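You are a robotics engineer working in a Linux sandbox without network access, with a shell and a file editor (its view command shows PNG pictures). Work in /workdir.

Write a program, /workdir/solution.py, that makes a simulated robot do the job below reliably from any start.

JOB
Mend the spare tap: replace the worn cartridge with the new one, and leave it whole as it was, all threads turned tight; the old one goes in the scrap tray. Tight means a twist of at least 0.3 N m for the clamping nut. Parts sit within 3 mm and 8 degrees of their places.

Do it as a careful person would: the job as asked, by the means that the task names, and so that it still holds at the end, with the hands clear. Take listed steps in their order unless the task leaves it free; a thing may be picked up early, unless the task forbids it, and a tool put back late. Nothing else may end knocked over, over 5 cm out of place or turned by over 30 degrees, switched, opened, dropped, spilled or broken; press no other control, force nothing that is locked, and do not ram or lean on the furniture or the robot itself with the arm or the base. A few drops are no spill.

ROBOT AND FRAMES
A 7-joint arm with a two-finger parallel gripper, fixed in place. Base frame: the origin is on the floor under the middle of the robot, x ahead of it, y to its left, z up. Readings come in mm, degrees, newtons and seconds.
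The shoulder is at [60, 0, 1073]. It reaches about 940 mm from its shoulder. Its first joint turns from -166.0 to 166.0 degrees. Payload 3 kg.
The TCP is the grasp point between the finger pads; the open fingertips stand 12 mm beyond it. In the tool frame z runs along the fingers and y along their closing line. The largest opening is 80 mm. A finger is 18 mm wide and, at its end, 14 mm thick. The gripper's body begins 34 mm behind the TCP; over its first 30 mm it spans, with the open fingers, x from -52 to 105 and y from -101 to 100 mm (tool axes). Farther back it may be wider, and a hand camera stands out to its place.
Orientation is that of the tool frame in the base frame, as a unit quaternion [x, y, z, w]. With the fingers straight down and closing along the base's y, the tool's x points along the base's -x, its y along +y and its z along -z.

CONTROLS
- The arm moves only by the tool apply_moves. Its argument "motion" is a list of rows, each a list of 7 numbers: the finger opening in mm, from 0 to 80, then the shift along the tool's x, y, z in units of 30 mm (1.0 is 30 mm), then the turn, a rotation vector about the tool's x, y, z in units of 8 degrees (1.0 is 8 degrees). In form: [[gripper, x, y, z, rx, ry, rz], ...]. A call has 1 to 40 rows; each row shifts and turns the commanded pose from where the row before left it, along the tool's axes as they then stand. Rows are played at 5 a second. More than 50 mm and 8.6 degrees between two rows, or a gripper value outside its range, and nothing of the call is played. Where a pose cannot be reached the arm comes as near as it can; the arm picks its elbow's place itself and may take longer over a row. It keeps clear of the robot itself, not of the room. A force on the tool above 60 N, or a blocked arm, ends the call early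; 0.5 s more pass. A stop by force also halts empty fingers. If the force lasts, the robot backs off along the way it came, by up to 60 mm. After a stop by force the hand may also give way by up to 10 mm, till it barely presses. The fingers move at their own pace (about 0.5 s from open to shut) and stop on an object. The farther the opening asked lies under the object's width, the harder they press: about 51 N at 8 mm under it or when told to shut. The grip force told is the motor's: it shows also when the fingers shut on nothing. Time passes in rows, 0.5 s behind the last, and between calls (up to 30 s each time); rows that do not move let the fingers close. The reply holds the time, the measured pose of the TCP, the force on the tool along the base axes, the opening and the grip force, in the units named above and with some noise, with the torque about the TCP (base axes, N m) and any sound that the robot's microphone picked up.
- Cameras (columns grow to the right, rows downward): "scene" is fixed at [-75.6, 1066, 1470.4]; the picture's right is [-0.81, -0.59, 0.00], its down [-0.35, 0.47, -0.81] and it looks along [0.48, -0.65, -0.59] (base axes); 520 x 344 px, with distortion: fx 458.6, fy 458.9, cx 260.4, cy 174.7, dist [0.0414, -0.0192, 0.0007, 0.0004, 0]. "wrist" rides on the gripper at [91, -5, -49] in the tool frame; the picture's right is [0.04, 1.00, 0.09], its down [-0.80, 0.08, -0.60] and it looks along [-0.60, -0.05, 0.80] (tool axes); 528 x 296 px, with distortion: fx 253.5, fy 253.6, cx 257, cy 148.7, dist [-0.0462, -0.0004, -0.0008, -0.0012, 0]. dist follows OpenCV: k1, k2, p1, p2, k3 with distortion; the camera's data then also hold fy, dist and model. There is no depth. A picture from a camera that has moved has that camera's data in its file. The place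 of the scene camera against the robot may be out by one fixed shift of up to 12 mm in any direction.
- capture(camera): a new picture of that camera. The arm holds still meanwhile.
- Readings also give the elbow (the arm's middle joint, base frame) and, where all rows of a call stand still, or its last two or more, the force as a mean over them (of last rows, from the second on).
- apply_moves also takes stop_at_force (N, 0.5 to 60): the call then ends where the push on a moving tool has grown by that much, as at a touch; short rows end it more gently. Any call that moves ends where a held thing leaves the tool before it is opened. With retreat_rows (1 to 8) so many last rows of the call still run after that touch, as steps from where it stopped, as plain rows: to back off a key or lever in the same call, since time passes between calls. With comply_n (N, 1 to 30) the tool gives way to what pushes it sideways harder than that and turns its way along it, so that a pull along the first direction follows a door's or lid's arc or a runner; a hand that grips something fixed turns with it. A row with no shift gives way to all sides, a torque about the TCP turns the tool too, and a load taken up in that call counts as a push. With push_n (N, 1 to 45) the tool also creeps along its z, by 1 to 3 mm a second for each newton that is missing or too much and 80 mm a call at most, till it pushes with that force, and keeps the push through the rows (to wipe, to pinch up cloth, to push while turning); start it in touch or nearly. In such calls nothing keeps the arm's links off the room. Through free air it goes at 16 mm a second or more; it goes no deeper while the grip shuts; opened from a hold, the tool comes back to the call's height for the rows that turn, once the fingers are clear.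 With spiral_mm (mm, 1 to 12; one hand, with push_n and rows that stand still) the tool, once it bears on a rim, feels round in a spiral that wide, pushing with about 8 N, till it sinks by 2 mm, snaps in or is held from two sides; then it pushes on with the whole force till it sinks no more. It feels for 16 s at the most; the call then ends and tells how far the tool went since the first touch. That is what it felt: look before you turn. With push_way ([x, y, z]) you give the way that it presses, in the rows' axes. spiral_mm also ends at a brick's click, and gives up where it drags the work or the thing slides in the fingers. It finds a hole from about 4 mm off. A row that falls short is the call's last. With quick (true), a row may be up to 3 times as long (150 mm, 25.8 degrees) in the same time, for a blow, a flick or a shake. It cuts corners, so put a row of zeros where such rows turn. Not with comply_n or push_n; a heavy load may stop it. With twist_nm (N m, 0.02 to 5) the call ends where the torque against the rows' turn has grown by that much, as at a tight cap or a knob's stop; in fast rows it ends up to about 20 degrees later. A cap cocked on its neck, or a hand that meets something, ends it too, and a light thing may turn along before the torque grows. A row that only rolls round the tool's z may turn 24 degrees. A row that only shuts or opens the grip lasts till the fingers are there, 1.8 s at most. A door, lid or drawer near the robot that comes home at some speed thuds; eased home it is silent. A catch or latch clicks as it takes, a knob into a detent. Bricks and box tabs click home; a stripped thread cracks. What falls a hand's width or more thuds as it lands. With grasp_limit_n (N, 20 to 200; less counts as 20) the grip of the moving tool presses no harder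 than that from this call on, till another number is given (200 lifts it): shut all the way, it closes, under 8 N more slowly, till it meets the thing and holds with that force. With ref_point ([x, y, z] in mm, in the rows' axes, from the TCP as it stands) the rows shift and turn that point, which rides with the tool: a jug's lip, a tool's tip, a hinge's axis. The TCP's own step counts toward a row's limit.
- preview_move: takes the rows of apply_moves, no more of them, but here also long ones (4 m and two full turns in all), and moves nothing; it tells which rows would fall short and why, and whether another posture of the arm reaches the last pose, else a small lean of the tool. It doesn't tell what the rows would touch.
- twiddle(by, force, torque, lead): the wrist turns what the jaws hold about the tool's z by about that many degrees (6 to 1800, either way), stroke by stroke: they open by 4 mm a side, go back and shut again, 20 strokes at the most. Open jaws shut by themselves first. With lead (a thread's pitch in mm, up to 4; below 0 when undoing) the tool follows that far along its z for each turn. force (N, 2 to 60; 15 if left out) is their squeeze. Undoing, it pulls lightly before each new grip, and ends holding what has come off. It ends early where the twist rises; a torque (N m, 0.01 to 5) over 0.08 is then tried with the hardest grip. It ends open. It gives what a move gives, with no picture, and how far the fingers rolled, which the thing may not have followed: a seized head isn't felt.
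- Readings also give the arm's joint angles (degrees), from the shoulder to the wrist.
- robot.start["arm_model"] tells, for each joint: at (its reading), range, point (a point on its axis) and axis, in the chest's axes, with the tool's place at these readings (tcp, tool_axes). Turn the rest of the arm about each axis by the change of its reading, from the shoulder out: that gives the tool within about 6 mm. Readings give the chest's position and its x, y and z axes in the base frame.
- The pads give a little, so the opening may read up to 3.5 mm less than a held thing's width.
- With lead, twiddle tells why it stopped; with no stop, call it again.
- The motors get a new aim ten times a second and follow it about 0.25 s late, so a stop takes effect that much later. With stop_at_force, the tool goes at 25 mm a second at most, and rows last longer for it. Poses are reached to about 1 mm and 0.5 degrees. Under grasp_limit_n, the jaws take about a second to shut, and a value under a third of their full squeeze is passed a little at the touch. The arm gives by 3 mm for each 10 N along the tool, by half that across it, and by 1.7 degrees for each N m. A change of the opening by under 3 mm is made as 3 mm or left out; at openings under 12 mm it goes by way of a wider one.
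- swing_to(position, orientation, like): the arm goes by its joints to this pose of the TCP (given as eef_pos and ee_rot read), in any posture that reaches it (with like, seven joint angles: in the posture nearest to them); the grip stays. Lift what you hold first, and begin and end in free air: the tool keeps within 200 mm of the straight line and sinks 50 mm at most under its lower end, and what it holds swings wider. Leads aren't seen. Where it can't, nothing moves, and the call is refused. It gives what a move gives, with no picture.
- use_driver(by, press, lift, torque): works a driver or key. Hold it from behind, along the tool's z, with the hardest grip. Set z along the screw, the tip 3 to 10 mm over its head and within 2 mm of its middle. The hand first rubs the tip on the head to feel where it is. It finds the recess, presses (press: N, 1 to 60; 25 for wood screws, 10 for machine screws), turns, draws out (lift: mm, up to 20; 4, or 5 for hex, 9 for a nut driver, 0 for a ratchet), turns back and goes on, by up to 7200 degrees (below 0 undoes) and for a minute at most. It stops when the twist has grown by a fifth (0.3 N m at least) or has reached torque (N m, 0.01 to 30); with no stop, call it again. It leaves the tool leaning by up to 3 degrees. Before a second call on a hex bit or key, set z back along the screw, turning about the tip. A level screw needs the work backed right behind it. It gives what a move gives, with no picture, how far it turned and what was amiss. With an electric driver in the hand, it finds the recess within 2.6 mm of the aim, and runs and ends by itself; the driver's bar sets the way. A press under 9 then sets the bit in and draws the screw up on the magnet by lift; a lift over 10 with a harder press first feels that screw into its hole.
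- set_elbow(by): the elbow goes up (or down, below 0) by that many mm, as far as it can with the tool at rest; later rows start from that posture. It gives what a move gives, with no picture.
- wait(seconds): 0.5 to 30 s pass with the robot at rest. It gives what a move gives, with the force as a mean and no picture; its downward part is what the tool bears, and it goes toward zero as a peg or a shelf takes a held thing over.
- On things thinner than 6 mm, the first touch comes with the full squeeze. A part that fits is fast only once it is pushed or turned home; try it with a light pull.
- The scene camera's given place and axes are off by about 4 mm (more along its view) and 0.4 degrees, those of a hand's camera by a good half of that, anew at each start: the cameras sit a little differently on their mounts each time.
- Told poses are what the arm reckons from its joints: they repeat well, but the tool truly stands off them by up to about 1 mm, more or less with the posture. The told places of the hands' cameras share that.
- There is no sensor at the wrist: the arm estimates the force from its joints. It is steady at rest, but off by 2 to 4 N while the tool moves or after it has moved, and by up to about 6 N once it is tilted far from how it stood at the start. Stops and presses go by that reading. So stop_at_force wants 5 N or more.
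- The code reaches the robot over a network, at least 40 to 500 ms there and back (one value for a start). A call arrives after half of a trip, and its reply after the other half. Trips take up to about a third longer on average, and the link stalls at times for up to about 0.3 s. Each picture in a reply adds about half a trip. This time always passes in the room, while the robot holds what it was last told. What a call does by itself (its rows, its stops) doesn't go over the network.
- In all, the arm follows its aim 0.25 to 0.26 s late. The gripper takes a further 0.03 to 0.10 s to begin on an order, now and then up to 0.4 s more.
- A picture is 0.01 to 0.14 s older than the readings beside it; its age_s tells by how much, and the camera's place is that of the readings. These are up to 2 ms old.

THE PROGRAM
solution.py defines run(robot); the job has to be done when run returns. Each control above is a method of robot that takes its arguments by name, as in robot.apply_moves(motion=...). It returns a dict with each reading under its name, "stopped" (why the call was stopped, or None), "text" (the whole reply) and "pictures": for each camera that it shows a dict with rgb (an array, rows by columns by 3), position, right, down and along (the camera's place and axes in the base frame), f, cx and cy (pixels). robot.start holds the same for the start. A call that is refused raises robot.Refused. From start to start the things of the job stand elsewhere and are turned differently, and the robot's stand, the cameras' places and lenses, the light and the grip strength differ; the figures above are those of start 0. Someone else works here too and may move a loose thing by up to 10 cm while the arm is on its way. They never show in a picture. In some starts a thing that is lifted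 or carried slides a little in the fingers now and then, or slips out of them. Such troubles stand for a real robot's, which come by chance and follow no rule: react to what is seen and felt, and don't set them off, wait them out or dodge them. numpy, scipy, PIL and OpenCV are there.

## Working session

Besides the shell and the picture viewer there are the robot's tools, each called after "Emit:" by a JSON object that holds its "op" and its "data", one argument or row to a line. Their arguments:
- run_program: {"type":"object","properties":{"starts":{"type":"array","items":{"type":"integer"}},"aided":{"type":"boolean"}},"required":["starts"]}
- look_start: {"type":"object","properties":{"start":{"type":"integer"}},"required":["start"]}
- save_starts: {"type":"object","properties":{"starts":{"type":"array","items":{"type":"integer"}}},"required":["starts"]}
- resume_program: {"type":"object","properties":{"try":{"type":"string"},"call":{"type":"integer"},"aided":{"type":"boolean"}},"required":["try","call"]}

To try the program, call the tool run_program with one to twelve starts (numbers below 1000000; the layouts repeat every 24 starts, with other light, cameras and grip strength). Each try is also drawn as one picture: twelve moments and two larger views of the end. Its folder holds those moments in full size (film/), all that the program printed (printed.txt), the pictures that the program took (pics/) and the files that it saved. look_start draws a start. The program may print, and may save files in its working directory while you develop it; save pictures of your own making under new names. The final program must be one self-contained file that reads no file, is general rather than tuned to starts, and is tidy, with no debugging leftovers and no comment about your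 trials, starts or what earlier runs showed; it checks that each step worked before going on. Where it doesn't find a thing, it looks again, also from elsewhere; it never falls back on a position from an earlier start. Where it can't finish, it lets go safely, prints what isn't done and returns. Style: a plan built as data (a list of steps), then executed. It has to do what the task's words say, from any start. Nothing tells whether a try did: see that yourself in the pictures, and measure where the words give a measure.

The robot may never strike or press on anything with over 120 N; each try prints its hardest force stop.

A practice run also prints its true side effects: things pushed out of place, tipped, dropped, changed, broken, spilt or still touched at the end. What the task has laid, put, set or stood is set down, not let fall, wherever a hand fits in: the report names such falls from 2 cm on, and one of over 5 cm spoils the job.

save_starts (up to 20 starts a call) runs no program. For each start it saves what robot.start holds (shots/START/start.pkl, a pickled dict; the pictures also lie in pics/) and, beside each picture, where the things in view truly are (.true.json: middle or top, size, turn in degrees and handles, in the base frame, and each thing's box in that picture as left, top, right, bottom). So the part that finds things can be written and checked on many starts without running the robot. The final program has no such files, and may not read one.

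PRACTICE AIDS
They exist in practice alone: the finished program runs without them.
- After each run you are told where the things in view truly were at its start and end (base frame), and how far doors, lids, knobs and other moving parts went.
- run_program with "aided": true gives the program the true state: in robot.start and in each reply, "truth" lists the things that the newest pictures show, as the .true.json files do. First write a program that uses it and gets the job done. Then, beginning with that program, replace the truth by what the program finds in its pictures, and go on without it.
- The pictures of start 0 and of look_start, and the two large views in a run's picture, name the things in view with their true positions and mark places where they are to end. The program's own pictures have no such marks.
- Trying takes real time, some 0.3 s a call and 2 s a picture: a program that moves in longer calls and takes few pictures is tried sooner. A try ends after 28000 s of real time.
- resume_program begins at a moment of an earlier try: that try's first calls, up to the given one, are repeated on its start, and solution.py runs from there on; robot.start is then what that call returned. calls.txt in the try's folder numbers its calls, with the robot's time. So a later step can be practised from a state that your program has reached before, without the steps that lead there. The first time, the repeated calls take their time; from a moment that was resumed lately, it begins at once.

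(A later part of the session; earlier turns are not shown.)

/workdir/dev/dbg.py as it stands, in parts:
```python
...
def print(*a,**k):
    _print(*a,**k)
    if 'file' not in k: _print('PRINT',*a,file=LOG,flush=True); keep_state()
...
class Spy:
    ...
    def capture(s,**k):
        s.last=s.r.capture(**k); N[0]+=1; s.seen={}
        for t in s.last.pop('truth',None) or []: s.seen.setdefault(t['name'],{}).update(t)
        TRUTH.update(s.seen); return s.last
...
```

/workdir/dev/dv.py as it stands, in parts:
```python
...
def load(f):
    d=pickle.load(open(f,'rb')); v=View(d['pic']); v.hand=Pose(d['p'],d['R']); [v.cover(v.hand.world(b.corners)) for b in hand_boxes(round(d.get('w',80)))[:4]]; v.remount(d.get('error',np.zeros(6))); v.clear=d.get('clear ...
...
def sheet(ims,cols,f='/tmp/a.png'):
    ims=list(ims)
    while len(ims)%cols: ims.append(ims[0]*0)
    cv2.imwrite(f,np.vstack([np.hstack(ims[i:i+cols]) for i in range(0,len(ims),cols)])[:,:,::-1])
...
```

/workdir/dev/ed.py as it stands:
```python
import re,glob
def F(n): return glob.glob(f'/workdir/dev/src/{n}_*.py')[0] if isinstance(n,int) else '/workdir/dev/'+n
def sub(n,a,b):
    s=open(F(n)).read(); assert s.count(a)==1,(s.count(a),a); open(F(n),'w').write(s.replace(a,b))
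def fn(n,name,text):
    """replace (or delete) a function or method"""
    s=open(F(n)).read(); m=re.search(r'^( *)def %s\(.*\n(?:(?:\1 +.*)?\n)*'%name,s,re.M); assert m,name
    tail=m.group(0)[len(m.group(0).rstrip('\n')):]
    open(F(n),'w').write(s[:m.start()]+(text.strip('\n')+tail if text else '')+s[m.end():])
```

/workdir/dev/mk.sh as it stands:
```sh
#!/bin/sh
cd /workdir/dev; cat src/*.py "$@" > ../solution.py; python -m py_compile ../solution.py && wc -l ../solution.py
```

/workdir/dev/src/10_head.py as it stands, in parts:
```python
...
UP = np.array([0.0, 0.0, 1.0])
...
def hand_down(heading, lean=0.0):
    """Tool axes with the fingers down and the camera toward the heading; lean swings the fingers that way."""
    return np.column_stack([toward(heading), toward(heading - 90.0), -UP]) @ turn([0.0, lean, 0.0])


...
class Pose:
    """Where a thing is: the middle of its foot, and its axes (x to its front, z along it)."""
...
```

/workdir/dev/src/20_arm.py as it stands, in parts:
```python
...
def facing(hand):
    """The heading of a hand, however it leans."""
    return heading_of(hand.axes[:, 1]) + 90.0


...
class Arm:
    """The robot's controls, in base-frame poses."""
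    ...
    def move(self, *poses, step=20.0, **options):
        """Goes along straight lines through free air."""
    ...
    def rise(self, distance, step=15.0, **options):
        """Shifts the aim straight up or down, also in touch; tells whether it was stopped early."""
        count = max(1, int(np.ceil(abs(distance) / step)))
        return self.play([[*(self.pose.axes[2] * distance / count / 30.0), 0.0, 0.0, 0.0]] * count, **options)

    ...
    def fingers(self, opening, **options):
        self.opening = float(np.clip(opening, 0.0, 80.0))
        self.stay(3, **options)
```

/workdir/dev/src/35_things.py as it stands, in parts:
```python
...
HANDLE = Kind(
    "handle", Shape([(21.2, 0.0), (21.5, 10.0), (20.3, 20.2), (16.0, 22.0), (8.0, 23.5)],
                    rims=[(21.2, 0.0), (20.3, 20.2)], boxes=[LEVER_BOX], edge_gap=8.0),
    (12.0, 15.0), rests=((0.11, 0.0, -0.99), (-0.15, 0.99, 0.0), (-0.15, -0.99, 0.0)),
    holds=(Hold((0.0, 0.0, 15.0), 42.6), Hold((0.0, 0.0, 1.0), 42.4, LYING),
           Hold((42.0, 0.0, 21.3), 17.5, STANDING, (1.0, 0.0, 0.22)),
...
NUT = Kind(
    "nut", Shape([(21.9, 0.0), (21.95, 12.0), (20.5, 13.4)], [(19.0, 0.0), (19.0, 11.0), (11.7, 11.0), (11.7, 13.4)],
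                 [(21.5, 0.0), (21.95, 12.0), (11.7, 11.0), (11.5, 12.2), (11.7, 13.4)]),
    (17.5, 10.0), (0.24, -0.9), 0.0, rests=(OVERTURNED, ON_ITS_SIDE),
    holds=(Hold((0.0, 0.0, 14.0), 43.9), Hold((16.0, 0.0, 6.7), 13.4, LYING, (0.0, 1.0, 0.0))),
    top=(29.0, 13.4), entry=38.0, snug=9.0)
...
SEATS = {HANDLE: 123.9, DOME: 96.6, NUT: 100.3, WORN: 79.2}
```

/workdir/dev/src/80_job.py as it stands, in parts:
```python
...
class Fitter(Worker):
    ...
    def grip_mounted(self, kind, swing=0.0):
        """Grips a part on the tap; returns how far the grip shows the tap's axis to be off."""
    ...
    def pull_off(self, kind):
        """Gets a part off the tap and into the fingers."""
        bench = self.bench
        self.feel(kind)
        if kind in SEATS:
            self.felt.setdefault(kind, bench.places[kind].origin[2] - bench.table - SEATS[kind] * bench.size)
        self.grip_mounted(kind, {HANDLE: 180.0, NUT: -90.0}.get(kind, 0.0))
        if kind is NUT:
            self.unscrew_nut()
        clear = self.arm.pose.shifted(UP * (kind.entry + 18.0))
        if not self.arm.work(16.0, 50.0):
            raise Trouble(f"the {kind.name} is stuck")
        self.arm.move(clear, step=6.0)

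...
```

```bash
cd /workdir; cp dev/clean_034.py solution.py; grep -h -B1 "stop=7.0" runs/031_start{16,22}/log.txt | grep '#' | sed -E 's/ t[0-9]+ / /; s/ h-?[0-9]+ q.* F/ F/; s/Tz.* w/w/; s/stopped in//' | paste - - | awk '{$1=$1};1' | cut -c1-170
```

```text
#16 moti=40 stop=7.0 [459.3, 390.2, 757.6] F [-1, -1, 1] w 0.0 37 row 35: force #18 moti=16 [600.6, 446.3, 931.7] F [0, -2, -1] w 0.0 38
#19 moti=19 stop=7.0 [600.8, 446.2, 906.5] F [0, -2, 0] w 0.0 37 row 17: force #33 moti=5 [464.8, 419.3, 787.2] F [0, -1, 1] w 41.5 65
#34 moti=20 stop=7.0 [464.7, 419.5, 761.4] F [0, 0, 1] w 41.5 65 row 15: force #47 moti=3 [600.0, 445.9, 933.1] F [1, 0, -1] w 25.8 0
#48 moti=32 stop=7.0 [599.8, 446.3, 879.8] F [0, 0, 2] w 25.8 0 row 30: force #62 moti=5 [538.7, 588.7, 785.8] F [0, -1, 1] w 47.8 65
#63 moti=20 stop=7.0 [539.4, 589.0, 760.3] F [-1, -2, 1] w 47.8 65 row 16: force #66 moti=15 [601.2, 445.9, 920.7] F [1, -2, 0] w 28.8 0
#67 moti=30 stop=7.0 [600.8, 446.2, 873.0] F [0, -1, 2] w 28.8 0 row 28: force #107 moti=5 [526.1, 332.6, 786.3] F [-1, -1, 0] w 42.8 65
#108 moti=20 stop=7.0 [526.7, 333.0, 758.8] F [0, -1, 1] w 42.8 65 row 17: force #122 moti=17 [600.2, 446.3, 938.3] F [0, -2, 1] w 0.0 47
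#123 moti=26 stop=7.0 [600.4, 446.4, 897.1] F [0, 0, 1] w 0.0 47 row 25: force #137 moti=5 [444.3, 259.8, 820.3] F [0, 0, 0] w 21.5 65
#138 moti=20 stop=7.0 [444.2, 259.3, 795.0] F [0, -2, 1] w 21.5 65 row 16: force #163 moti=4 stop=12.0 [599.9, 446.2, 903.9] F [-1, 0, 0] w 21.5 65
#164 moti=21 stop=7.0 [600.0, 446.1, 875.9] F [1, -1, 0] w 21.5 65 row 17: force #176 moti=5 [600.2, 446.5, 938.2] F [1, 0, 1] w 0.0 45
#177 moti=26 stop=7.0 [600.8, 446.8, 896.9] F [0, -1, 1] w 0.0 45 row 24: force #205 moti=1 [600.8, 445.4, 903.0] F [0, -1, 2] w 42.8 65
#206 moti=25 stop=7.0 [601.1, 445.6, 864.0] F [-1, -1, 2] w 42.8 65 row 23: force #282 moti=35 [600.7, 446.0, 922.0] F [1, 0, 1] w 29.2 0
#283 moti=30 stop=7.0 [601.1, 446.3, 871.9] F [0, 0, 2] w 29.2 0 row 29: force #300 moti=1 [600.5, 446.2, 904.2] F [0, -1, 1] w 47.5 64
#301 moti=27 stop=7.0 [601.0, 446.4, 862.3] F [0, -2, 2] w 47.5 64 row 25: force #307 moti=3 [601.0, 445.9, 933.5] F [1, 0, 0] w 26.5 0
#308 moti=32 stop=7.0 [601.0, 446.0, 879.7] F [0, -1, 2] w 26.5 0 row 30: force #338 moti=1 [600.3, 445.7, 903.2] F [0, 0, 1] w 41.8 65
#339 moti=14 stop=7.0 [600.6, 446.1, 884.5] F [-2, 1, 2] w 41.8 65 row 12: force #349 moti=12 [600.0, 446.0, 933.1] F [0, 0, 1] w 0.0 49
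#350 moti=19 stop=7.0 [600.3, 446.2, 906.3] F [0, 0, 2] w 0.0 49 row 18: force #16 moti=40 stop=7.0 [-60.6, 739.1, 760.2] F [1, -2, 2] w 0.0 33 row 34: force
#18 moti=16 [86.4, 693.2, 938.1] F [-1, -1, -1] w 0.0 33 #19 moti=19 stop=7.0 [85.9, 692.9, 910.9] F [0, -1, 0] w 0.0 34 row 18: force
#35 moti=5 [-64.3, 717.0, 789.7] F [0, 0, -1] w 42.6 45 #36 moti=20 stop=7.0 [-63.9, 716.9, 764.1] F [-1, -2, 0] w 42.6 44 row 16: force
#50 moti=3 [86.0, 694.7, 937.5] F [0, -2, 0] w 26.6 0 #51 moti=32 stop=7.0 [85.7, 694.9, 883.9] F [2, 0, 0] w 26.6 0 row 30: force
#65 moti=5 [1.3, 615.1, 788.7] F [1, -2, 0] w 48.6 44 #66 moti=20 stop=7.0 [1.9, 615.3, 762.3] F [0, -1, 1] w 48.6 44 row 16: force
#69 moti=13 [86.2, 694.5, 926.4] F [1, -1, -2] w 29.6 0 #70 moti=30 stop=7.0 [86.3, 694.7, 877.0] F [1, -2, 0] w 29.6 0 row 28: force
#110 moti=5 [72.2, 556.8, 788.0] F [0, -2, 0] w 44.1 44 #111 moti=20 stop=7.0 [72.2, 556.2, 760.4] F [0, -2, 0] w 44.1 44 row 15: force
#122 moti=13 [86.0, 694.3, 943.0] F [1, -1, -1] w 0.0 33 #123 moti=26 stop=7.0 [86.1, 695.0, 901.4] F [1, -1, 1] w 0.0 34 row 25: force
#137 moti=5 [175.6, 558.3, 822.5] F [0, -1, 0] w 22.0 44 #138 moti=20 stop=7.0 [175.4, 558.5, 797.4] F [1, -1, 2] w 22.0 44 row 15: force
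#164 moti=1 [86.2, 694.5, 910.0] F [1, -1, 0] w 22.0 44 #165 moti=21 stop=7.0 [85.9, 694.6, 874.9] F [0, -1, 0] w 22.0 44 row 21: force
#176 moti=1 [86.1, 695.3, 943.3] F [2, 0, -2] w 0.0 34 #177 moti=26 stop=7.0 [86.6, 694.4, 901.4] F [1, -2, -1] w 0.0 34 row 24: force
#204 moti=5 stop=12.0 [85.9, 694.7, 909.3] F [0, 0, 0] w 43.7 43 #205 moti=25 stop=7.0 [86.2, 694.4, 871.0] F [0, 1, 0] w 43.7 44 row 21: force
#249 moti=34 [85.9, 694.4, 926.2] F [0, 0, -1] w 29.6 0 #250 moti=30 stop=7.0 [86.1, 694.7, 876.2] F [2, -1, 1] w 29.6 0 row 28: force
#269 moti=1 [86.4, 694.5, 907.4] F [1, -1, 0] w 48.6 44 #270 moti=27 stop=7.0 [85.9, 694.7, 860.8] F [2, -1, 0] w 48.6 44 row 27: force
#276 moti=3 [86.7, 694.7, 937.6] F [1, -2, 0] w 26.6 0 #277 moti=32 stop=7.0 [86.0, 695.4, 885.0] F [1, 0, 2] w 26.6 0 row 30: force
#305 moti=1 [86.0, 694.4, 908.8] F [0, -1, -1] w 42.9 44 #306 moti=14 stop=7.0 [87.2, 694.3, 889.8] F [3, -3, 2] w 42.9 44 row 14: force
#322 moti=27 [86.3, 694.6, 937.2] F [0, -1, 1] w 0.0 28 #323 moti=19 stop=7.0 [86.1, 694.7, 912.0] F [1, -1, 1] w 0.0 28 row 17: force
```

```bash
cd /workdir/dev; cat > p_.py <<'EOF'
from ed import *
fn(20,'touch','''
    def touch(self, distance):
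        """Goes down till something pushes back twice at the same height; tells whether anything did."""
        bottom, last = self.height - distance, np.inf
        while self.rise(min(bottom - self.height, -8.0), max(2.0, distance / 39.0), stop_at_force=7.0):
            if self.height > last - 1.0:
                return True
            last = self.height
        return False
''')
sub(80,'''        if kind in SEATS:
            self.felt.setdefault(kind, bench.places[kind].origin[2] - bench.table - SEATS[kind] * bench.size)
        self.grip_mounted(kind, {HANDLE: 180.0, NUT: -90.0}.get(kind, 0.0))
''','''        self.grip_mounted(kind, {HANDLE: 180.0, NUT: -90.0}.get(kind, 0.0))
        if kind in SEATS:
            self.felt.setdefault(kind, bench.places[kind].origin[2] - bench.table - SEATS[kind] * bench.size)
''')
EOF
python p_.py; grep -n "touch(" src/*.py; ./mk.sh dbg.py
```

```text
src/20_arm.py:146:    def touch(self, distance):
src/70_worker.py:222:        if not self.arm.touch(40.0):
src/80_job.py:49:                if self.looks_bare(spot) and self.arm.touch(95.0):
src/80_job.py:91:        self.arm.touch(kind.entry + 22.0)
src/80_job.py:202:        self.arm.touch(kind.entry + 12.0)
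1586 ../solution.py
```

Emit:
{"op": "run_program", "data": {
  "starts": [6,17,4,1],
  "aided": true
}}

```text
start 6: the program ran to its end; ended at 927 s after 440 calls; force stops 0; side effects: none; picture: runs/038_start6/film.png
truly, at the start (base frame, mm): new cartridge middle [409.0, 406.0, 766.0], turned 54.0 degrees; dome cover middle [490.0, 446.0, 846.0], turned -90.0 degrees; mixer handle middle [455.0, 447.0, 880.0], turned -90.0 degrees; scrap tray top [366.0, 239.0, 739.0], turned -18.0 degrees; scrap tray middle [366.0, 239.0, 746.0], turned -18.0 degrees
truly, at the end (base frame, mm): dome cover middle [490.0, 446.0, 846.0], turned -90.0 degrees; mixer handle middle [455.0, 445.0, 880.0], turned -88.0 degrees; worn cartridge middle [368.0, 241.0, 770.0], turned -90.0 degrees; scrap tray top [366.0, 239.0, 739.0], turned -18.0 degrees; spare tap leaflet middle [730.0, 404.0, 868.0], turned -92.0 degrees; scrap tray middle [366.0, 239.0, 746.0], turned -18.0 degrees; dish soap bar middle [573.0, 155.0, 747.0], turned -58.0 degrees
truly, parts that move: green mailer left inner wall turns from 90 (shut) to 0 (open) degrees: 0 at the start, 0 to 0 on the way, 0 at the end; green mailer left wall top turns from 90 (shut) to 0 (open) degrees: 0 at the start, 0 to 0 on the way, 0 at the end; green mailer left back ear turns from 90 (shut) to 0 (open) degrees: 0 at the start, 0 to 0 on the way, 0 at the end; green mailer left outer wall turns from 90 (shut) to 0 (open) degrees: 0 at the start, 0 to 0 on the way, 0 at the end; green mailer left lid wing turns from 90 (shut) to 0 (open) degrees: 0 at the start, 0 to 0 on the way, 0 at the end; green mailer left front ear turns from 90 (shut) to 0 (open) degrees: -0 at the start, -0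 to -0 on the way, -0 at the end; green mailer tuck flap turns from 90 (shut) to 0 (open) degrees: -0 at the start, -0 to -0 on the way, -0 at the end; green mailer back wall turns from 90 (shut) to 0 (open) degrees: -0 at the start, -0 to -0 on the way, -0 at the end
screw the nut tight: the fingers did not close on the nut
looking for the nut
the nut bore a twist of 0.63 N m
the tap is mended

start 17: the program ran to its end; ended at 939 s after 422 calls; force stops 0; side effects: none; picture: runs/038_start17/film.png
truly, at the start (base frame, mm): new cartridge middle [577.0, 178.0, 771.0], turned 55.0 degrees; dome cover middle [551.0, 274.0, 852.0], turned -99.0 degrees; mixer handle middle [515.0, 279.0, 885.0], turned -99.0 degrees; scrap tray top [380.0, 205.0, 744.0], turned -19.0 degrees; scrap tray middle [380.0, 205.0, 751.0], turned -19.0 degrees; spare tap leaflet middle [756.0, 185.0, 873.0], turned -97.0 degrees
truly, at the end (base frame, mm): dome cover middle [551.0, 274.0, 852.0], turned -98.0 degrees; mixer handle middle [515.0, 280.0, 885.0], turned -99.0 degrees; worn cartridge middle [376.0, 205.0, 775.0], turned -98.0 degrees; scrap tray top [380.0, 205.0, 744.0], turned -19.0 degrees; spare tap leaflet middle [756.0, 185.0, 873.0], turned -97.0 degrees; scrap tray middle [380.0, 205.0, 751.0], turned -19.0 degrees; dish soap bar middle [558.0, 8.0, 751.0], turned -44.0 degrees
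truly, parts that move: green mailer left inner wall turns from 90 (shut) to 0 (open) degrees: 0 at the start, 0 to 0 on the way, 0 at the end; green mailer left wall top turns from 90 (shut) to 0 (open) degrees: 0 at the start, 0 to 0 on the way, 0 at the end; green mailer left outer wall turns from 90 (shut) to 0 (open) degrees: 0 at the start, 0 to 0 on the way, 0 at the end; green mailer left back ear turns from 90 (shut) to 0 (open) degrees: 0 at the start, 0 to 0 on the way, 0 at the end; green mailer left lid wing turns from 90 (shut) to 0 (open) degrees: 0 at the start, 0 to 0 on the way, 0 at the end; green mailer left front ear turns from 90 (shut) to 0 (open) degrees: -0 at the start, -0 to -0 on the way, -0 at the end; green mailer lid turns from 90 (shut) to 0 (open) degrees: -0 at the start, -0 to -0 on the way, -0 at the end; green mailer tuck flap turns from 90 (shut) to 0 (open) degrees: -0 at the start, -0 to -0 on the way, -0 at the end
screw the nut tight: it slipped in the fingers
the nut bore a twist of 0.69 N m
press the handle on: it slipped in the fingers
the tap is mended

start 4: the program ran to its end; ended at 786 s after 385 calls; force stops 0; side effects: none; picture: runs/038_start4/film.png
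truly, at the start (base frame, mm): new cartridge middle [339.0, 416.0, 764.0], turned -33.0 degrees; dome cover middle [498.0, 493.0, 843.0], turned -91.0 degrees; mixer handle middle [464.0, 494.0, 875.0], turned -91.0 degrees; scrap tray top [416.0, 296.0, 738.0], turned -34.0 degrees; green mailer left front ear middle [330.0, 80.0, 736.0], turned to -0.0 degrees (shut 90.0, open 0.0); green mailer left inner wall middle [439.0, 129.0, 736.0], turned to 0.0 degrees (shut 90.0, open 0.0); green mailer left wall top middle [429.0, 96.0, 736.0], turned to 0.0 degrees (shut 90.0, open 0.0); green mailer left outer wall middle [420.0, 63.0, 736.0], turned to 0.0 degrees (shut 90.0, open 0.0); scrap tray middle [416.0, 296.0, 745.0], turned -34.0 degrees; green mailer left back ear middle [506.0, 30.0, 736.0], turned to 0.0 degrees (shut 90.0, open 0.0); green mailer front wall middle [294.0, -42.0, 736.0], turned to 0.0 degrees (shut 90.0, open 0.0); green mailer middle [383.0, -67.0, 736.0], turned -106.0 degrees
truly, at the end (base frame, mm): new cartridge middle [498.0, 493.0, 843.0], turned -89.0 degrees; clamping nut middle [368.0, 200.0, 741.0], turned 56.0 degrees; dome cover middle [403.0, 612.0, 747.0], turned -91.0 degrees; mixer handle middle [314.0, 456.0, 753.0], turned -46.0 degrees; worn cartridge middle [449.0, 304.0, 759.0], turned -49.0 degrees; scrap tray top [416.0, 296.0, 738.0], turned -33.0 degrees; spare tap leaflet middle [749.0, 474.0, 867.0], turned -81.0 degrees; scrap tray middle [416.0, 296.0, 745.0], turned -33.0 degrees
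truly, parts that move: green mailer left front ear turns from 90 (shut) to 0 (open) degrees: -0 at the start, -0 to -0 on the way, -0 at the end; green mailer left inner wall turns from 90 (shut) to 0 (open) degrees: 0 at the start, 0 to 0 on the way, 0 at the end; green mailer left wall top turns from 90 (shut) to 0 (open) degrees: 0 at the start, 0 to 0 on the way, 0 at the end; green mailer left outer wall turns from 90 (shut) to 0 (open) degrees: 0 at the start, 0 to 0 on the way, 0 at the end; green mailer left back ear turns from 90 (shut) to 0 (open) degrees: 0 at the start, 0 to 0 on the way, 0 at the end; green mailer front wall turns from 90 (shut) to 0 (open) degrees: 0 at the start, 0 to 0 on the way, 0 at the end; green mailer left lid wing turns from 90 (shut) to 0 (open) degrees: 0 at the start, 0 to 0 on the way, 0 at the end; green mailer back wall turns from 90 (shut) to 0 (open) degrees: -0 at the start, -0 to -0 on the way, -0 at the end
looking for the nut
screw the nut tight: the fingers cannot get at the nut
screw the nut tight: the fingers cannot get at the nut
screw the nut tight: the fingers cannot get at the nut
screw the nut tight: the fingers cannot get at the nut
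screw the nut tight: the fingers cannot get at the nut
screw the nut tight: the fingers cannot get at the nut
not done: screw the nut tight; press the dome on; press the handle on; take the hand away

start 1: the program ran to its end; ended at 917 s after 396 calls; force stops 0; side effects: none; picture: runs/038_start1/film.png
truly, at the start (base frame, mm): new cartridge middle [277.0, 573.0, 763.0], turned -103.0 degrees; dome cover middle [433.0, 630.0, 843.0], turned -77.0 degrees; mixer handle middle [398.0, 623.0, 876.0], turned -77.0 degrees; scrap tray top [446.0, 450.0, 737.0], turned -23.0 degrees; scrap tray middle [446.0, 450.0, 744.0], turned -23.0 degrees; green mailer left inner wall middle [380.0, 291.0, 735.0], turned to 0.0 degrees (shut 90.0, open 0.0)
truly, at the end (base frame, mm): dome cover middle [433.0, 630.0, 843.0], turned -77.0 degrees; mixer handle middle [398.0, 622.0, 876.0], turned -76.0 degrees; worn cartridge middle [445.0, 450.0, 767.0], turned -77.0 degrees; scrap tray top [446.0, 450.0, 737.0], turned -23.0 degrees; spare tap leaflet middle [643.0, 637.0, 866.0], turned -66.0 degrees; scrap tray middle [446.0, 450.0, 744.0], turned -23.0 degrees; dish soap bar middle [588.0, 364.0, 769.0], turned -64.0 degrees; green mailer left inner wall middle [380.0, 291.0, 735.0], turned to 0.0 degrees (shut 90.0, open 0.0)
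truly, parts that move: green mailer left inner wall turns from 90 (shut) to 0 (open) degrees: 0 at the start, 0 to 0 on the way, 0 at the end; green mailer left wall top turns from 90 (shut) to 0 (open) degrees: 0 at the start, 0 to 0 on the way, 0 at the end; green mailer left outer wall turns from 90 (shut) to 0 (open) degrees: 0 at the start, 0 to 0 on the way, 0 at the end; green mailer left front ear turns from 90 (shut) to 0 (open) degrees: -0 at the start, -0 to -0 on the way, -0 at the end; green mailer left back ear turns from 90 (shut) to 0 (open) degrees: 0 at the start, 0 to 0 on the way, 0 at the end; green mailer left lid wing turns from 90 (shut) to 0 (open) degrees: 0 at the start, 0 to 0 on the way, 0 at the end; green mailer front wall turns from 90 (shut) to 0 (open) degrees: 0 at the start, 0 to 0 on the way, 0 at the end; green mailer back wall turns from 90 (shut) to 0 (open) degrees: -0 at the start, -0 to -0 on the way, -0 at the end
the nut bore a twist of 0.72 N m
the tap is mended
```

```bash
cd /workdir/runs; S='s/ h-?[0-9]+ q.* l/ l/; s/Tz.* w/w/; s/stopped in//; s/ +/ /g; s/cpu.*//'; awk '/STEP 5/,/STEP 6/' 038_start4/log.txt | sed -E "$S" | tail -22 | cut -c1-130; awk '/STEP 7/,/PRINT screw/' 038_start4/log.txt | grep -v '#' | sed -E "$S" | cut -c1-130; echo; grep -B14 -A1 "PRINT screw" 038_start6/log.txt | sed -E "$S" | cut -c1-130
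```

```text
 #165 moti=20 stop=7.0 t347 [417.6, 297.1, 783.2] l0 F [-1, 0, 0] w 21.7 38 row 16: force
 #166 moti=7 stop=7.0 t348 [417.8, 297.2, 783.3] l0 F [0, 0, -1] w 21.7 37 row 3: force
 #167 moti=3 t350 [417.8, 297.3, 783.2] l0 F [0, 0, 0] w 37.7 0
 #168 moti=8 t352 [417.2, 296.4, 848.3] l0 F [1, 0, 0] w 37.7 0
> in_tray worn cartridge
> locate scrap tray
 #169 moti=10 t355 [416.3, 303.2, 874.8] l0 F [0, -1, -1] w 79.6 0
 #171 moti=14 t358 [411.6, 295.7, 875.6] l0 F [0, -1, 0] w 79.6 0
 #173 moti=14 t362 [418.2, 290.4, 875.3] l0 F [1, 0, 0] w 79.6 0
 #175 moti=14 t365 [423.6, 297.2, 874.6] l0 F [0, -1, 0] w 79.6 0
< recognise scrap tray (0.73, [417.3 296.4 735.1] h-123.2 t0) 
< locate TRUE-est [-1.3 -0.4 -0.6] yaw -0.8 tilt 0 
< in_tray True 
==== STEP 6 press the new cartridge in call 176
==== STEP 50 get the hand free call 382
 #383 moti=3 t777 [627.9, 137.7, 881.2] l0 F [1, 1, 0] w 80.0 0
 #384 moti=4 t778 [627.5, 137.9, 911.6] l0 F [0, 1, 0] w 80.0 0
==== STEP 50 set down what is held call 384
==== STEP 10 take the hand away call 384
 #385 moti=33 t786 [498.6, 493.1, 1025.1] l0 F [0, -1, 0] w 80.0 0
PRINT not done: screw the nut tight; press the dome on; press the handle on; take the hand away
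CPU 234.719030298
==== STEP 7 screw the nut tight call 224
> offer_up nut
> locate nut
< recognise nut (0.84, [340.8 576.3 735. ] h26.7 t0) 
< locate TRUE-est [ 0.2 -0.3 -0.3] yaw -92.7 tilt 0 
> take nut G([340.8 576.3 749. ] h-103.3 t180 f257 room 14) G([340.8 576.3 749. ] h-13.3 t180 f-13 room 16)
> unwind
> still_there nut
< still_there True 
> still_there nut
< still_there False 
< take False 
> locate nut
< recognise nut (-0.41, [323. 570.3 756.6] h-123.8 t90) 
PRINT looking for the nut
> look_round 0.00
< look_round 
< recognise handle (0.00, [399.8 608.6 735. ] h134.5 t0) 
< recognise handle (0.49, [339.9 480.3 734.9] h-136.4 t0) 
< recognise handle (0.23, [420. 293.5 739. ] h-59.3 t0) 
< recognise handle (0.25, [640.8 157.2 756.4] h-19.0 t90) 
< recognise handle (0.25, [435.2 520.4 756.4] h-99.5 t90) 
< recognise handle (0.19, [526.8 460.4 784.5] h81.5 t174) 
< recognise handle (0.17, [196.1 220.6 756.3] h-179.0 t90) 
< recognise handle (0.20, [237.3 183.8 756.4] h94.7 t90) 
< recognise handle (0.21, [520.1 464.6 760.5] h103.9 t0) 
< recognise handle (0.20, [508.5 531.1 784.5] h72.7 t174) 
< recognise nut (0.34, [645.7 159.1 756.6] h-127.4 t90) 
< recognise nut (-0.01, [470.9 752.9 756.6] h-51.6 t90) 
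< recognise nut (-0.11, [481.1 540. 760.5] h26.7 t0) 
< recognise nut (0.33, [646.5 159.5 756.6] h-125.6 t90) 
< recognise nut (-0.02, [484.4 740.8 756.6] h108.4 t90) 
< recognise nut (-0.11, [478.5 539.9 760.5] h-127.4 t0) 
> unwind
< recognise nut (0.34, [626.9 147.9 756.6] h48.7 t90) 
< locate TRUE-est [-258.9 52.1 -21.9] yaw -82.7 tilt 0 
> take_somehow nut
> take nut G([622.6 142.9 772.5] h139.3 t180 f139 room 3)
> still_there nut
< still_there False 
< take False 
< take_somehow False 
> locate nut
< recognise nut (0.41, [624.6 147.1 756.8] h-122.2 t90) 
< locate TRUE-est [-256.6 52.9 -22.1] yaw 88.2 tilt 0 
> take_somehow nut
PRINT screw the nut tight: the fingers cannot get at the nut

 #224 moti=11 t457 [441.2, 331.0, 869.5] l0 F [1, 0, 1] w 80.1 0
 #226 moti=14 t460 [428.1, 329.2, 870.4] l0 F [1, -1, 1] w 80.1 0
 #228 moti=14 t464 [429.4, 316.7, 870.1] l0 F [2, 0, 0] w 80.1 0
 #230 moti=14 t468 [441.4, 317.8, 870.3] l0 F [1, 0, 1] w 80.1 0
< recognise nut (0.80, [434.8 323.3 736. ] h-63.4 t0) 
< locate TRUE-est [-0.8 -0.3 -0.5] yaw -102.6 tilt 0 
> take nut G([434.8 323.3 750.3] h-163.4 t180 f197 room 11) G([434.8 323.3 750.3] h-73.4 t180 f-73 room 14)
 #232 moti=31 t477 [436.0, 322.8, 815.1] l0 F [1, -1, 1] w 61.1 0
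> still_there nut
< still_there True 
 #234 moti=13 stop=12.0 t480 [433.9, 324.1, 750.1] l0 F [2, 0, 1] w 61.1 0
 #235 moti=1 t481 [434.2, 323.8, 750.1] l0 F [1, 0, 0] w 61.1 0
 #236 moti=3 t483 [434.3, 323.7, 750.0] l0 F [1, 0, 0] w 0.0 50
 #237 moti=3 t484 [434.3, 323.7, 750.0] l0 F [1, 0, 0] w 61.1 0
PRINT screw the nut tight: the fingers did not close on the nut
> recover
```

View /workdir/runs/038_start4/film.png

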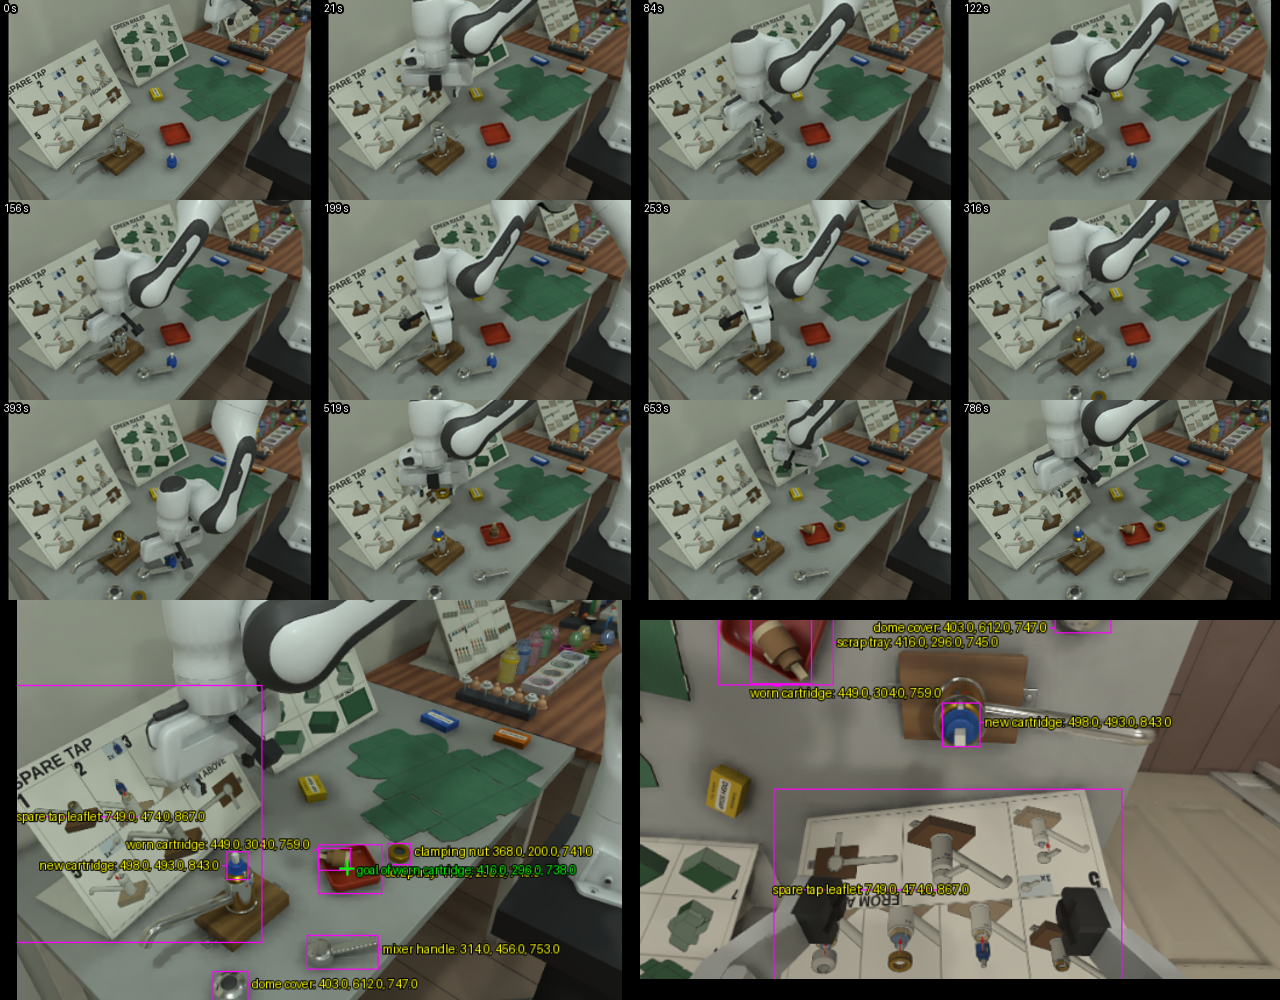

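```bash
cd /workdir/dev; S='s/ h-?[0-9]+ q.* l/ l/; s/Tz.* w/w/; s/stopped in//; s/ +/ /g; s/cpu.*//'; awk '/STEP 7/,/PRINT look/' ../runs/038_start4/log.txt | sed -E "$S" | sed -n '10,27p' | cut -c1-130; cat > p_.py <<'EOF'
from dv import *
fs=[f for f in sorted(glob.glob('/workdir/runs/038_start4/*.pkl')) if int(f.split('/')[-1][:3])>233][:3]
print([f[-20:] for f in fs]); sheet([cv2.resize(pickle.load(open(f,'rb'))['pic']['rgb'],None,fx=.8,fy=.8) for f in fs],3)
for f in fs: t=pickle.load(open(f,'rb'))['truth'].get('clamping nut'); print(t and (t['centre'],t['tilt']))
EOF
python p_.py
```

```text
> take nut G([340.8 576.3 749. ] h-103.3 t180 f257 room 14) G([340.8 576.3 749. ] h-13.3 t180 f-13 room 16)
> unwind
 #233 moti=3 t463 [347.1, 572.0, 930.8] l0 F [-1, -1, 0] w 59.9 0
 #234 by=200.0 t464 [346.8, 571.4, 930.7] l0 F [-2, 0, 1] w 59.9 0 out of reach, approached as far as the arm can: row 1
 #235 moti=29 t471 [340.9, 576.3, 814.2] l0 F [0, 0, 0] w 59.9 0
> still_there nut
< still_there True 
 #237 moti=14 stop=12.0 t474 [340.7, 576.1, 747.9] l0 F [-1, -1, 1] w 59.9 0
 #238 moti=3 t476 [340.7, 576.1, 748.2] l0 F [-1, -1, 1] w 43.0 38
 #239 moti=3 t477 [340.7, 576.2, 748.2] l0 F [-1, -1, 1] w 59.0 0
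 #240 moti=8 t480 [341.1, 576.4, 813.4] l0 F [-1, 1, 0] w 59.0 0
 #241 moti=15 t483 [341.4, 576.6, 813.9] l0 F [-1, 0, -1] w 59.0 0
> still_there nut
< still_there False 
< take False 
> locate nut
 #243 moti=14 t487 [346.7, 578.9, 870.0] l0 F [-1, 0, 0] w 80.0 0
 #245 moti=14 t490 [343.7, 571.3, 869.2] l0 F [-1, 0, -2] w 80.0 0
['/236_still_there.pkl', '/242_still_there.pkl', 'tart4/244_locate.pkl']
([341.0, 576.0, 741.0], 0)
([341.0, 569.0, 809.0], 4)
([363.0, 570.0, 865.0], 4)
```

View /tmp/a.png

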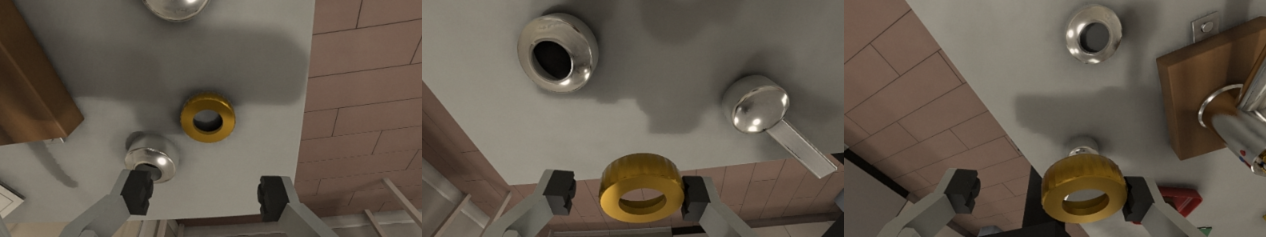

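```bash
cd /workdir/dev
cat > x6.py <<'EOF'

def run(robot):
    arm=Arm(robot); arm.opening=59.0; top=arm.pose
    def where(tag):
        t=[t for t in robot.capture(camera='wrist')['truth'] if t['name']=='clamping nut']
        print(tag,arm.height,arm.width,arm.reply['grip_force'],t and (t[0].get('centre'),t[0].get('tilt')))
    def probe():
        arm.move(top,step=10.0); where('up'); arm.fingers(37.0); where('probe'); return arm.width>40
    def down():
        arm.fingers(0.0); arm.touch(80.0); arm.fingers(59.0); where('open')
    if not probe(): return
    down()
    if not probe(): return print('plain repeat frees it')
    down(); h=arm.pose
    arm.move(*[Pose(h.origin+UP*1.5,hand_down(facing(h),a)) for a in (15.,-15.,0.)]); where('rocked')
    if not probe(): return print('rocking frees it')
EOF
./mk.sh x6.py; cat ../runs/0{25,29,30,31,38}_*/log.txt | grep -B1 "< locate" | grep -A1 "< recog" | grep -v '^--' | paste - - | sed -E 's/< recognise ([a-z ]+) \(([-0-9.]+),.* t([0-9]+)\).*TRUE-est \[ *([-0-9.]+) +([-0-9.]+).*/\1|\2|\3|\4|\5/' | awk -F'|' 'NF==5{k=$1 ($3>20?" lying":"") (($4*$4+$5*$5)>1600?" FALSE":""); a[k]=a[k]" "$2} END{for(k in a)print k":"a[k]}' | sed 's/ 0\./ /g' | sort
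```

```text
1496 ../solution.py
dome lying: 61 54 48 50 50 50 52 52 50 52 53 50 56 52 55 52 56 59 57
dome: 53 59 62 66 60 61 58 64 57 58 65 72 58 61 70 53 59 65 60 56
handle lying FALSE: 46
handle lying: 50 49 50 48 47 46 47 46 49
handle: 47 55 53 61 50 61 46 55 55 60 52 51 48 52 48 51 59 46 49 57 41 54 56 48 48 46
new cartridge lying: 44 45
new cartridge: 60 61 62 68 65 67 58 60 71 70 70 61 60 67 67 59 67 63 63 66 67 58 66 62
nut lying FALSE: 34 41 36 41 37 42 34 42 36 41 37 41
nut lying: 63
nut: 76 77 78 78 79 77 77 79 79 79 79 79 82 82 78 83 82 82 81 83 78 83 82 82 82 84 80 80
scrap tray: 67 69 66 65 73 74 71 70 70 68 74 74 75 75 71 72 71 70 71 71 63 62 68 69 73 73 65 66 69 68 71 71 74 74 72 73 70 69
```

Emit:
{"op": "resume_program", "data": {
  "try": "038_start4",
  "call": 240,
  "aided": true
}}

```text
start 4: the program ran to its end; ended at 496 s after 13 calls; force stops 0; side effects: none; picture: runs/039_start4/film.png
truly, at the start (base frame, mm): new cartridge middle [339.0, 416.0, 764.0], turned -33.0 degrees; dome cover middle [498.0, 493.0, 843.0], turned -91.0 degrees; mixer handle middle [464.0, 494.0, 875.0], turned -91.0 degrees; scrap tray top [416.0, 296.0, 738.0], turned -34.0 degrees; green mailer left front ear middle [330.0, 80.0, 736.0], turned to -0.0 degrees (shut 90.0, open 0.0); green mailer left inner wall middle [439.0, 129.0, 736.0], turned to 0.0 degrees (shut 90.0, open 0.0); green mailer left wall top middle [429.0, 96.0, 736.0], turned to 0.0 degrees (shut 90.0, open 0.0); green mailer left outer wall middle [420.0, 63.0, 736.0], turned to 0.0 degrees (shut 90.0, open 0.0); scrap tray middle [416.0, 296.0, 745.0], turned -34.0 degrees; green mailer left back ear middle [506.0, 30.0, 736.0], turned to 0.0 degrees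 (shut 90.0, open 0.0); green mailer front wall middle [294.0, -42.0, 736.0], turned to 0.0 degrees (shut 90.0, open 0.0); green mailer middle [383.0, -67.0, 736.0], turned -106.0 degrees
truly, at the end (base frame, mm): clamping nut middle [341.0, 576.0, 741.0], turned 27.0 degrees; dome cover middle [403.0, 612.0, 747.0], turned -91.0 degrees; mixer handle middle [314.0, 456.0, 753.0], turned -46.0 degrees; spare tap leaflet middle [749.0, 474.0, 867.0], turned -81.0 degrees
truly, parts that move: green mailer left front ear turns from 90 (shut) to 0 (open) degrees: -0 at the start, -0 to -0 on the way, -0 at the end; green mailer left inner wall turns from 90 (shut) to 0 (open) degrees: 0 at the start, 0 to 0 on the way, 0 at the end; green mailer left wall top turns from 90 (shut) to 0 (open) degrees: 0 at the start, 0 to 0 on the way, 0 at the end; green mailer left outer wall turns from 90 (shut) to 0 (open) degrees: 0 at the start, 0 to 0 on the way, 0 at the end; green mailer left back ear turns from 90 (shut) to 0 (open) degrees: 0 at the start, 0 to 0 on the way, 0 at the end; green mailer front wall turns from 90 (shut) to 0 (open) degrees: 0 at the start, 0 to 0 on the way, 0 at the end; green mailer left lid wing turns from 90 (shut) to 0 (open) degrees: 0 at the start, 0 to 0 on the way, 0 at the end; green mailer back wall turns from 90 (shut) to 0 (open) degrees: -0 at the start, -0 to -0 on the way, -0 at the end
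up 813.1 59.0 0.0 ([334.0, 577.0, 808.0], 4)
probe 812.8 42.7 36.7 ([341.0, 576.0, 798.0], 2)
open 756.7 58.7 0.0 ([341.0, 576.0, 741.0], 0)
up 813.1 58.7 0.0 ([341.0, 576.0, 741.0], 0)
probe 813.5 36.7 0.1 ([341.0, 576.0, 741.0], 0)
plain repeat frees it
```

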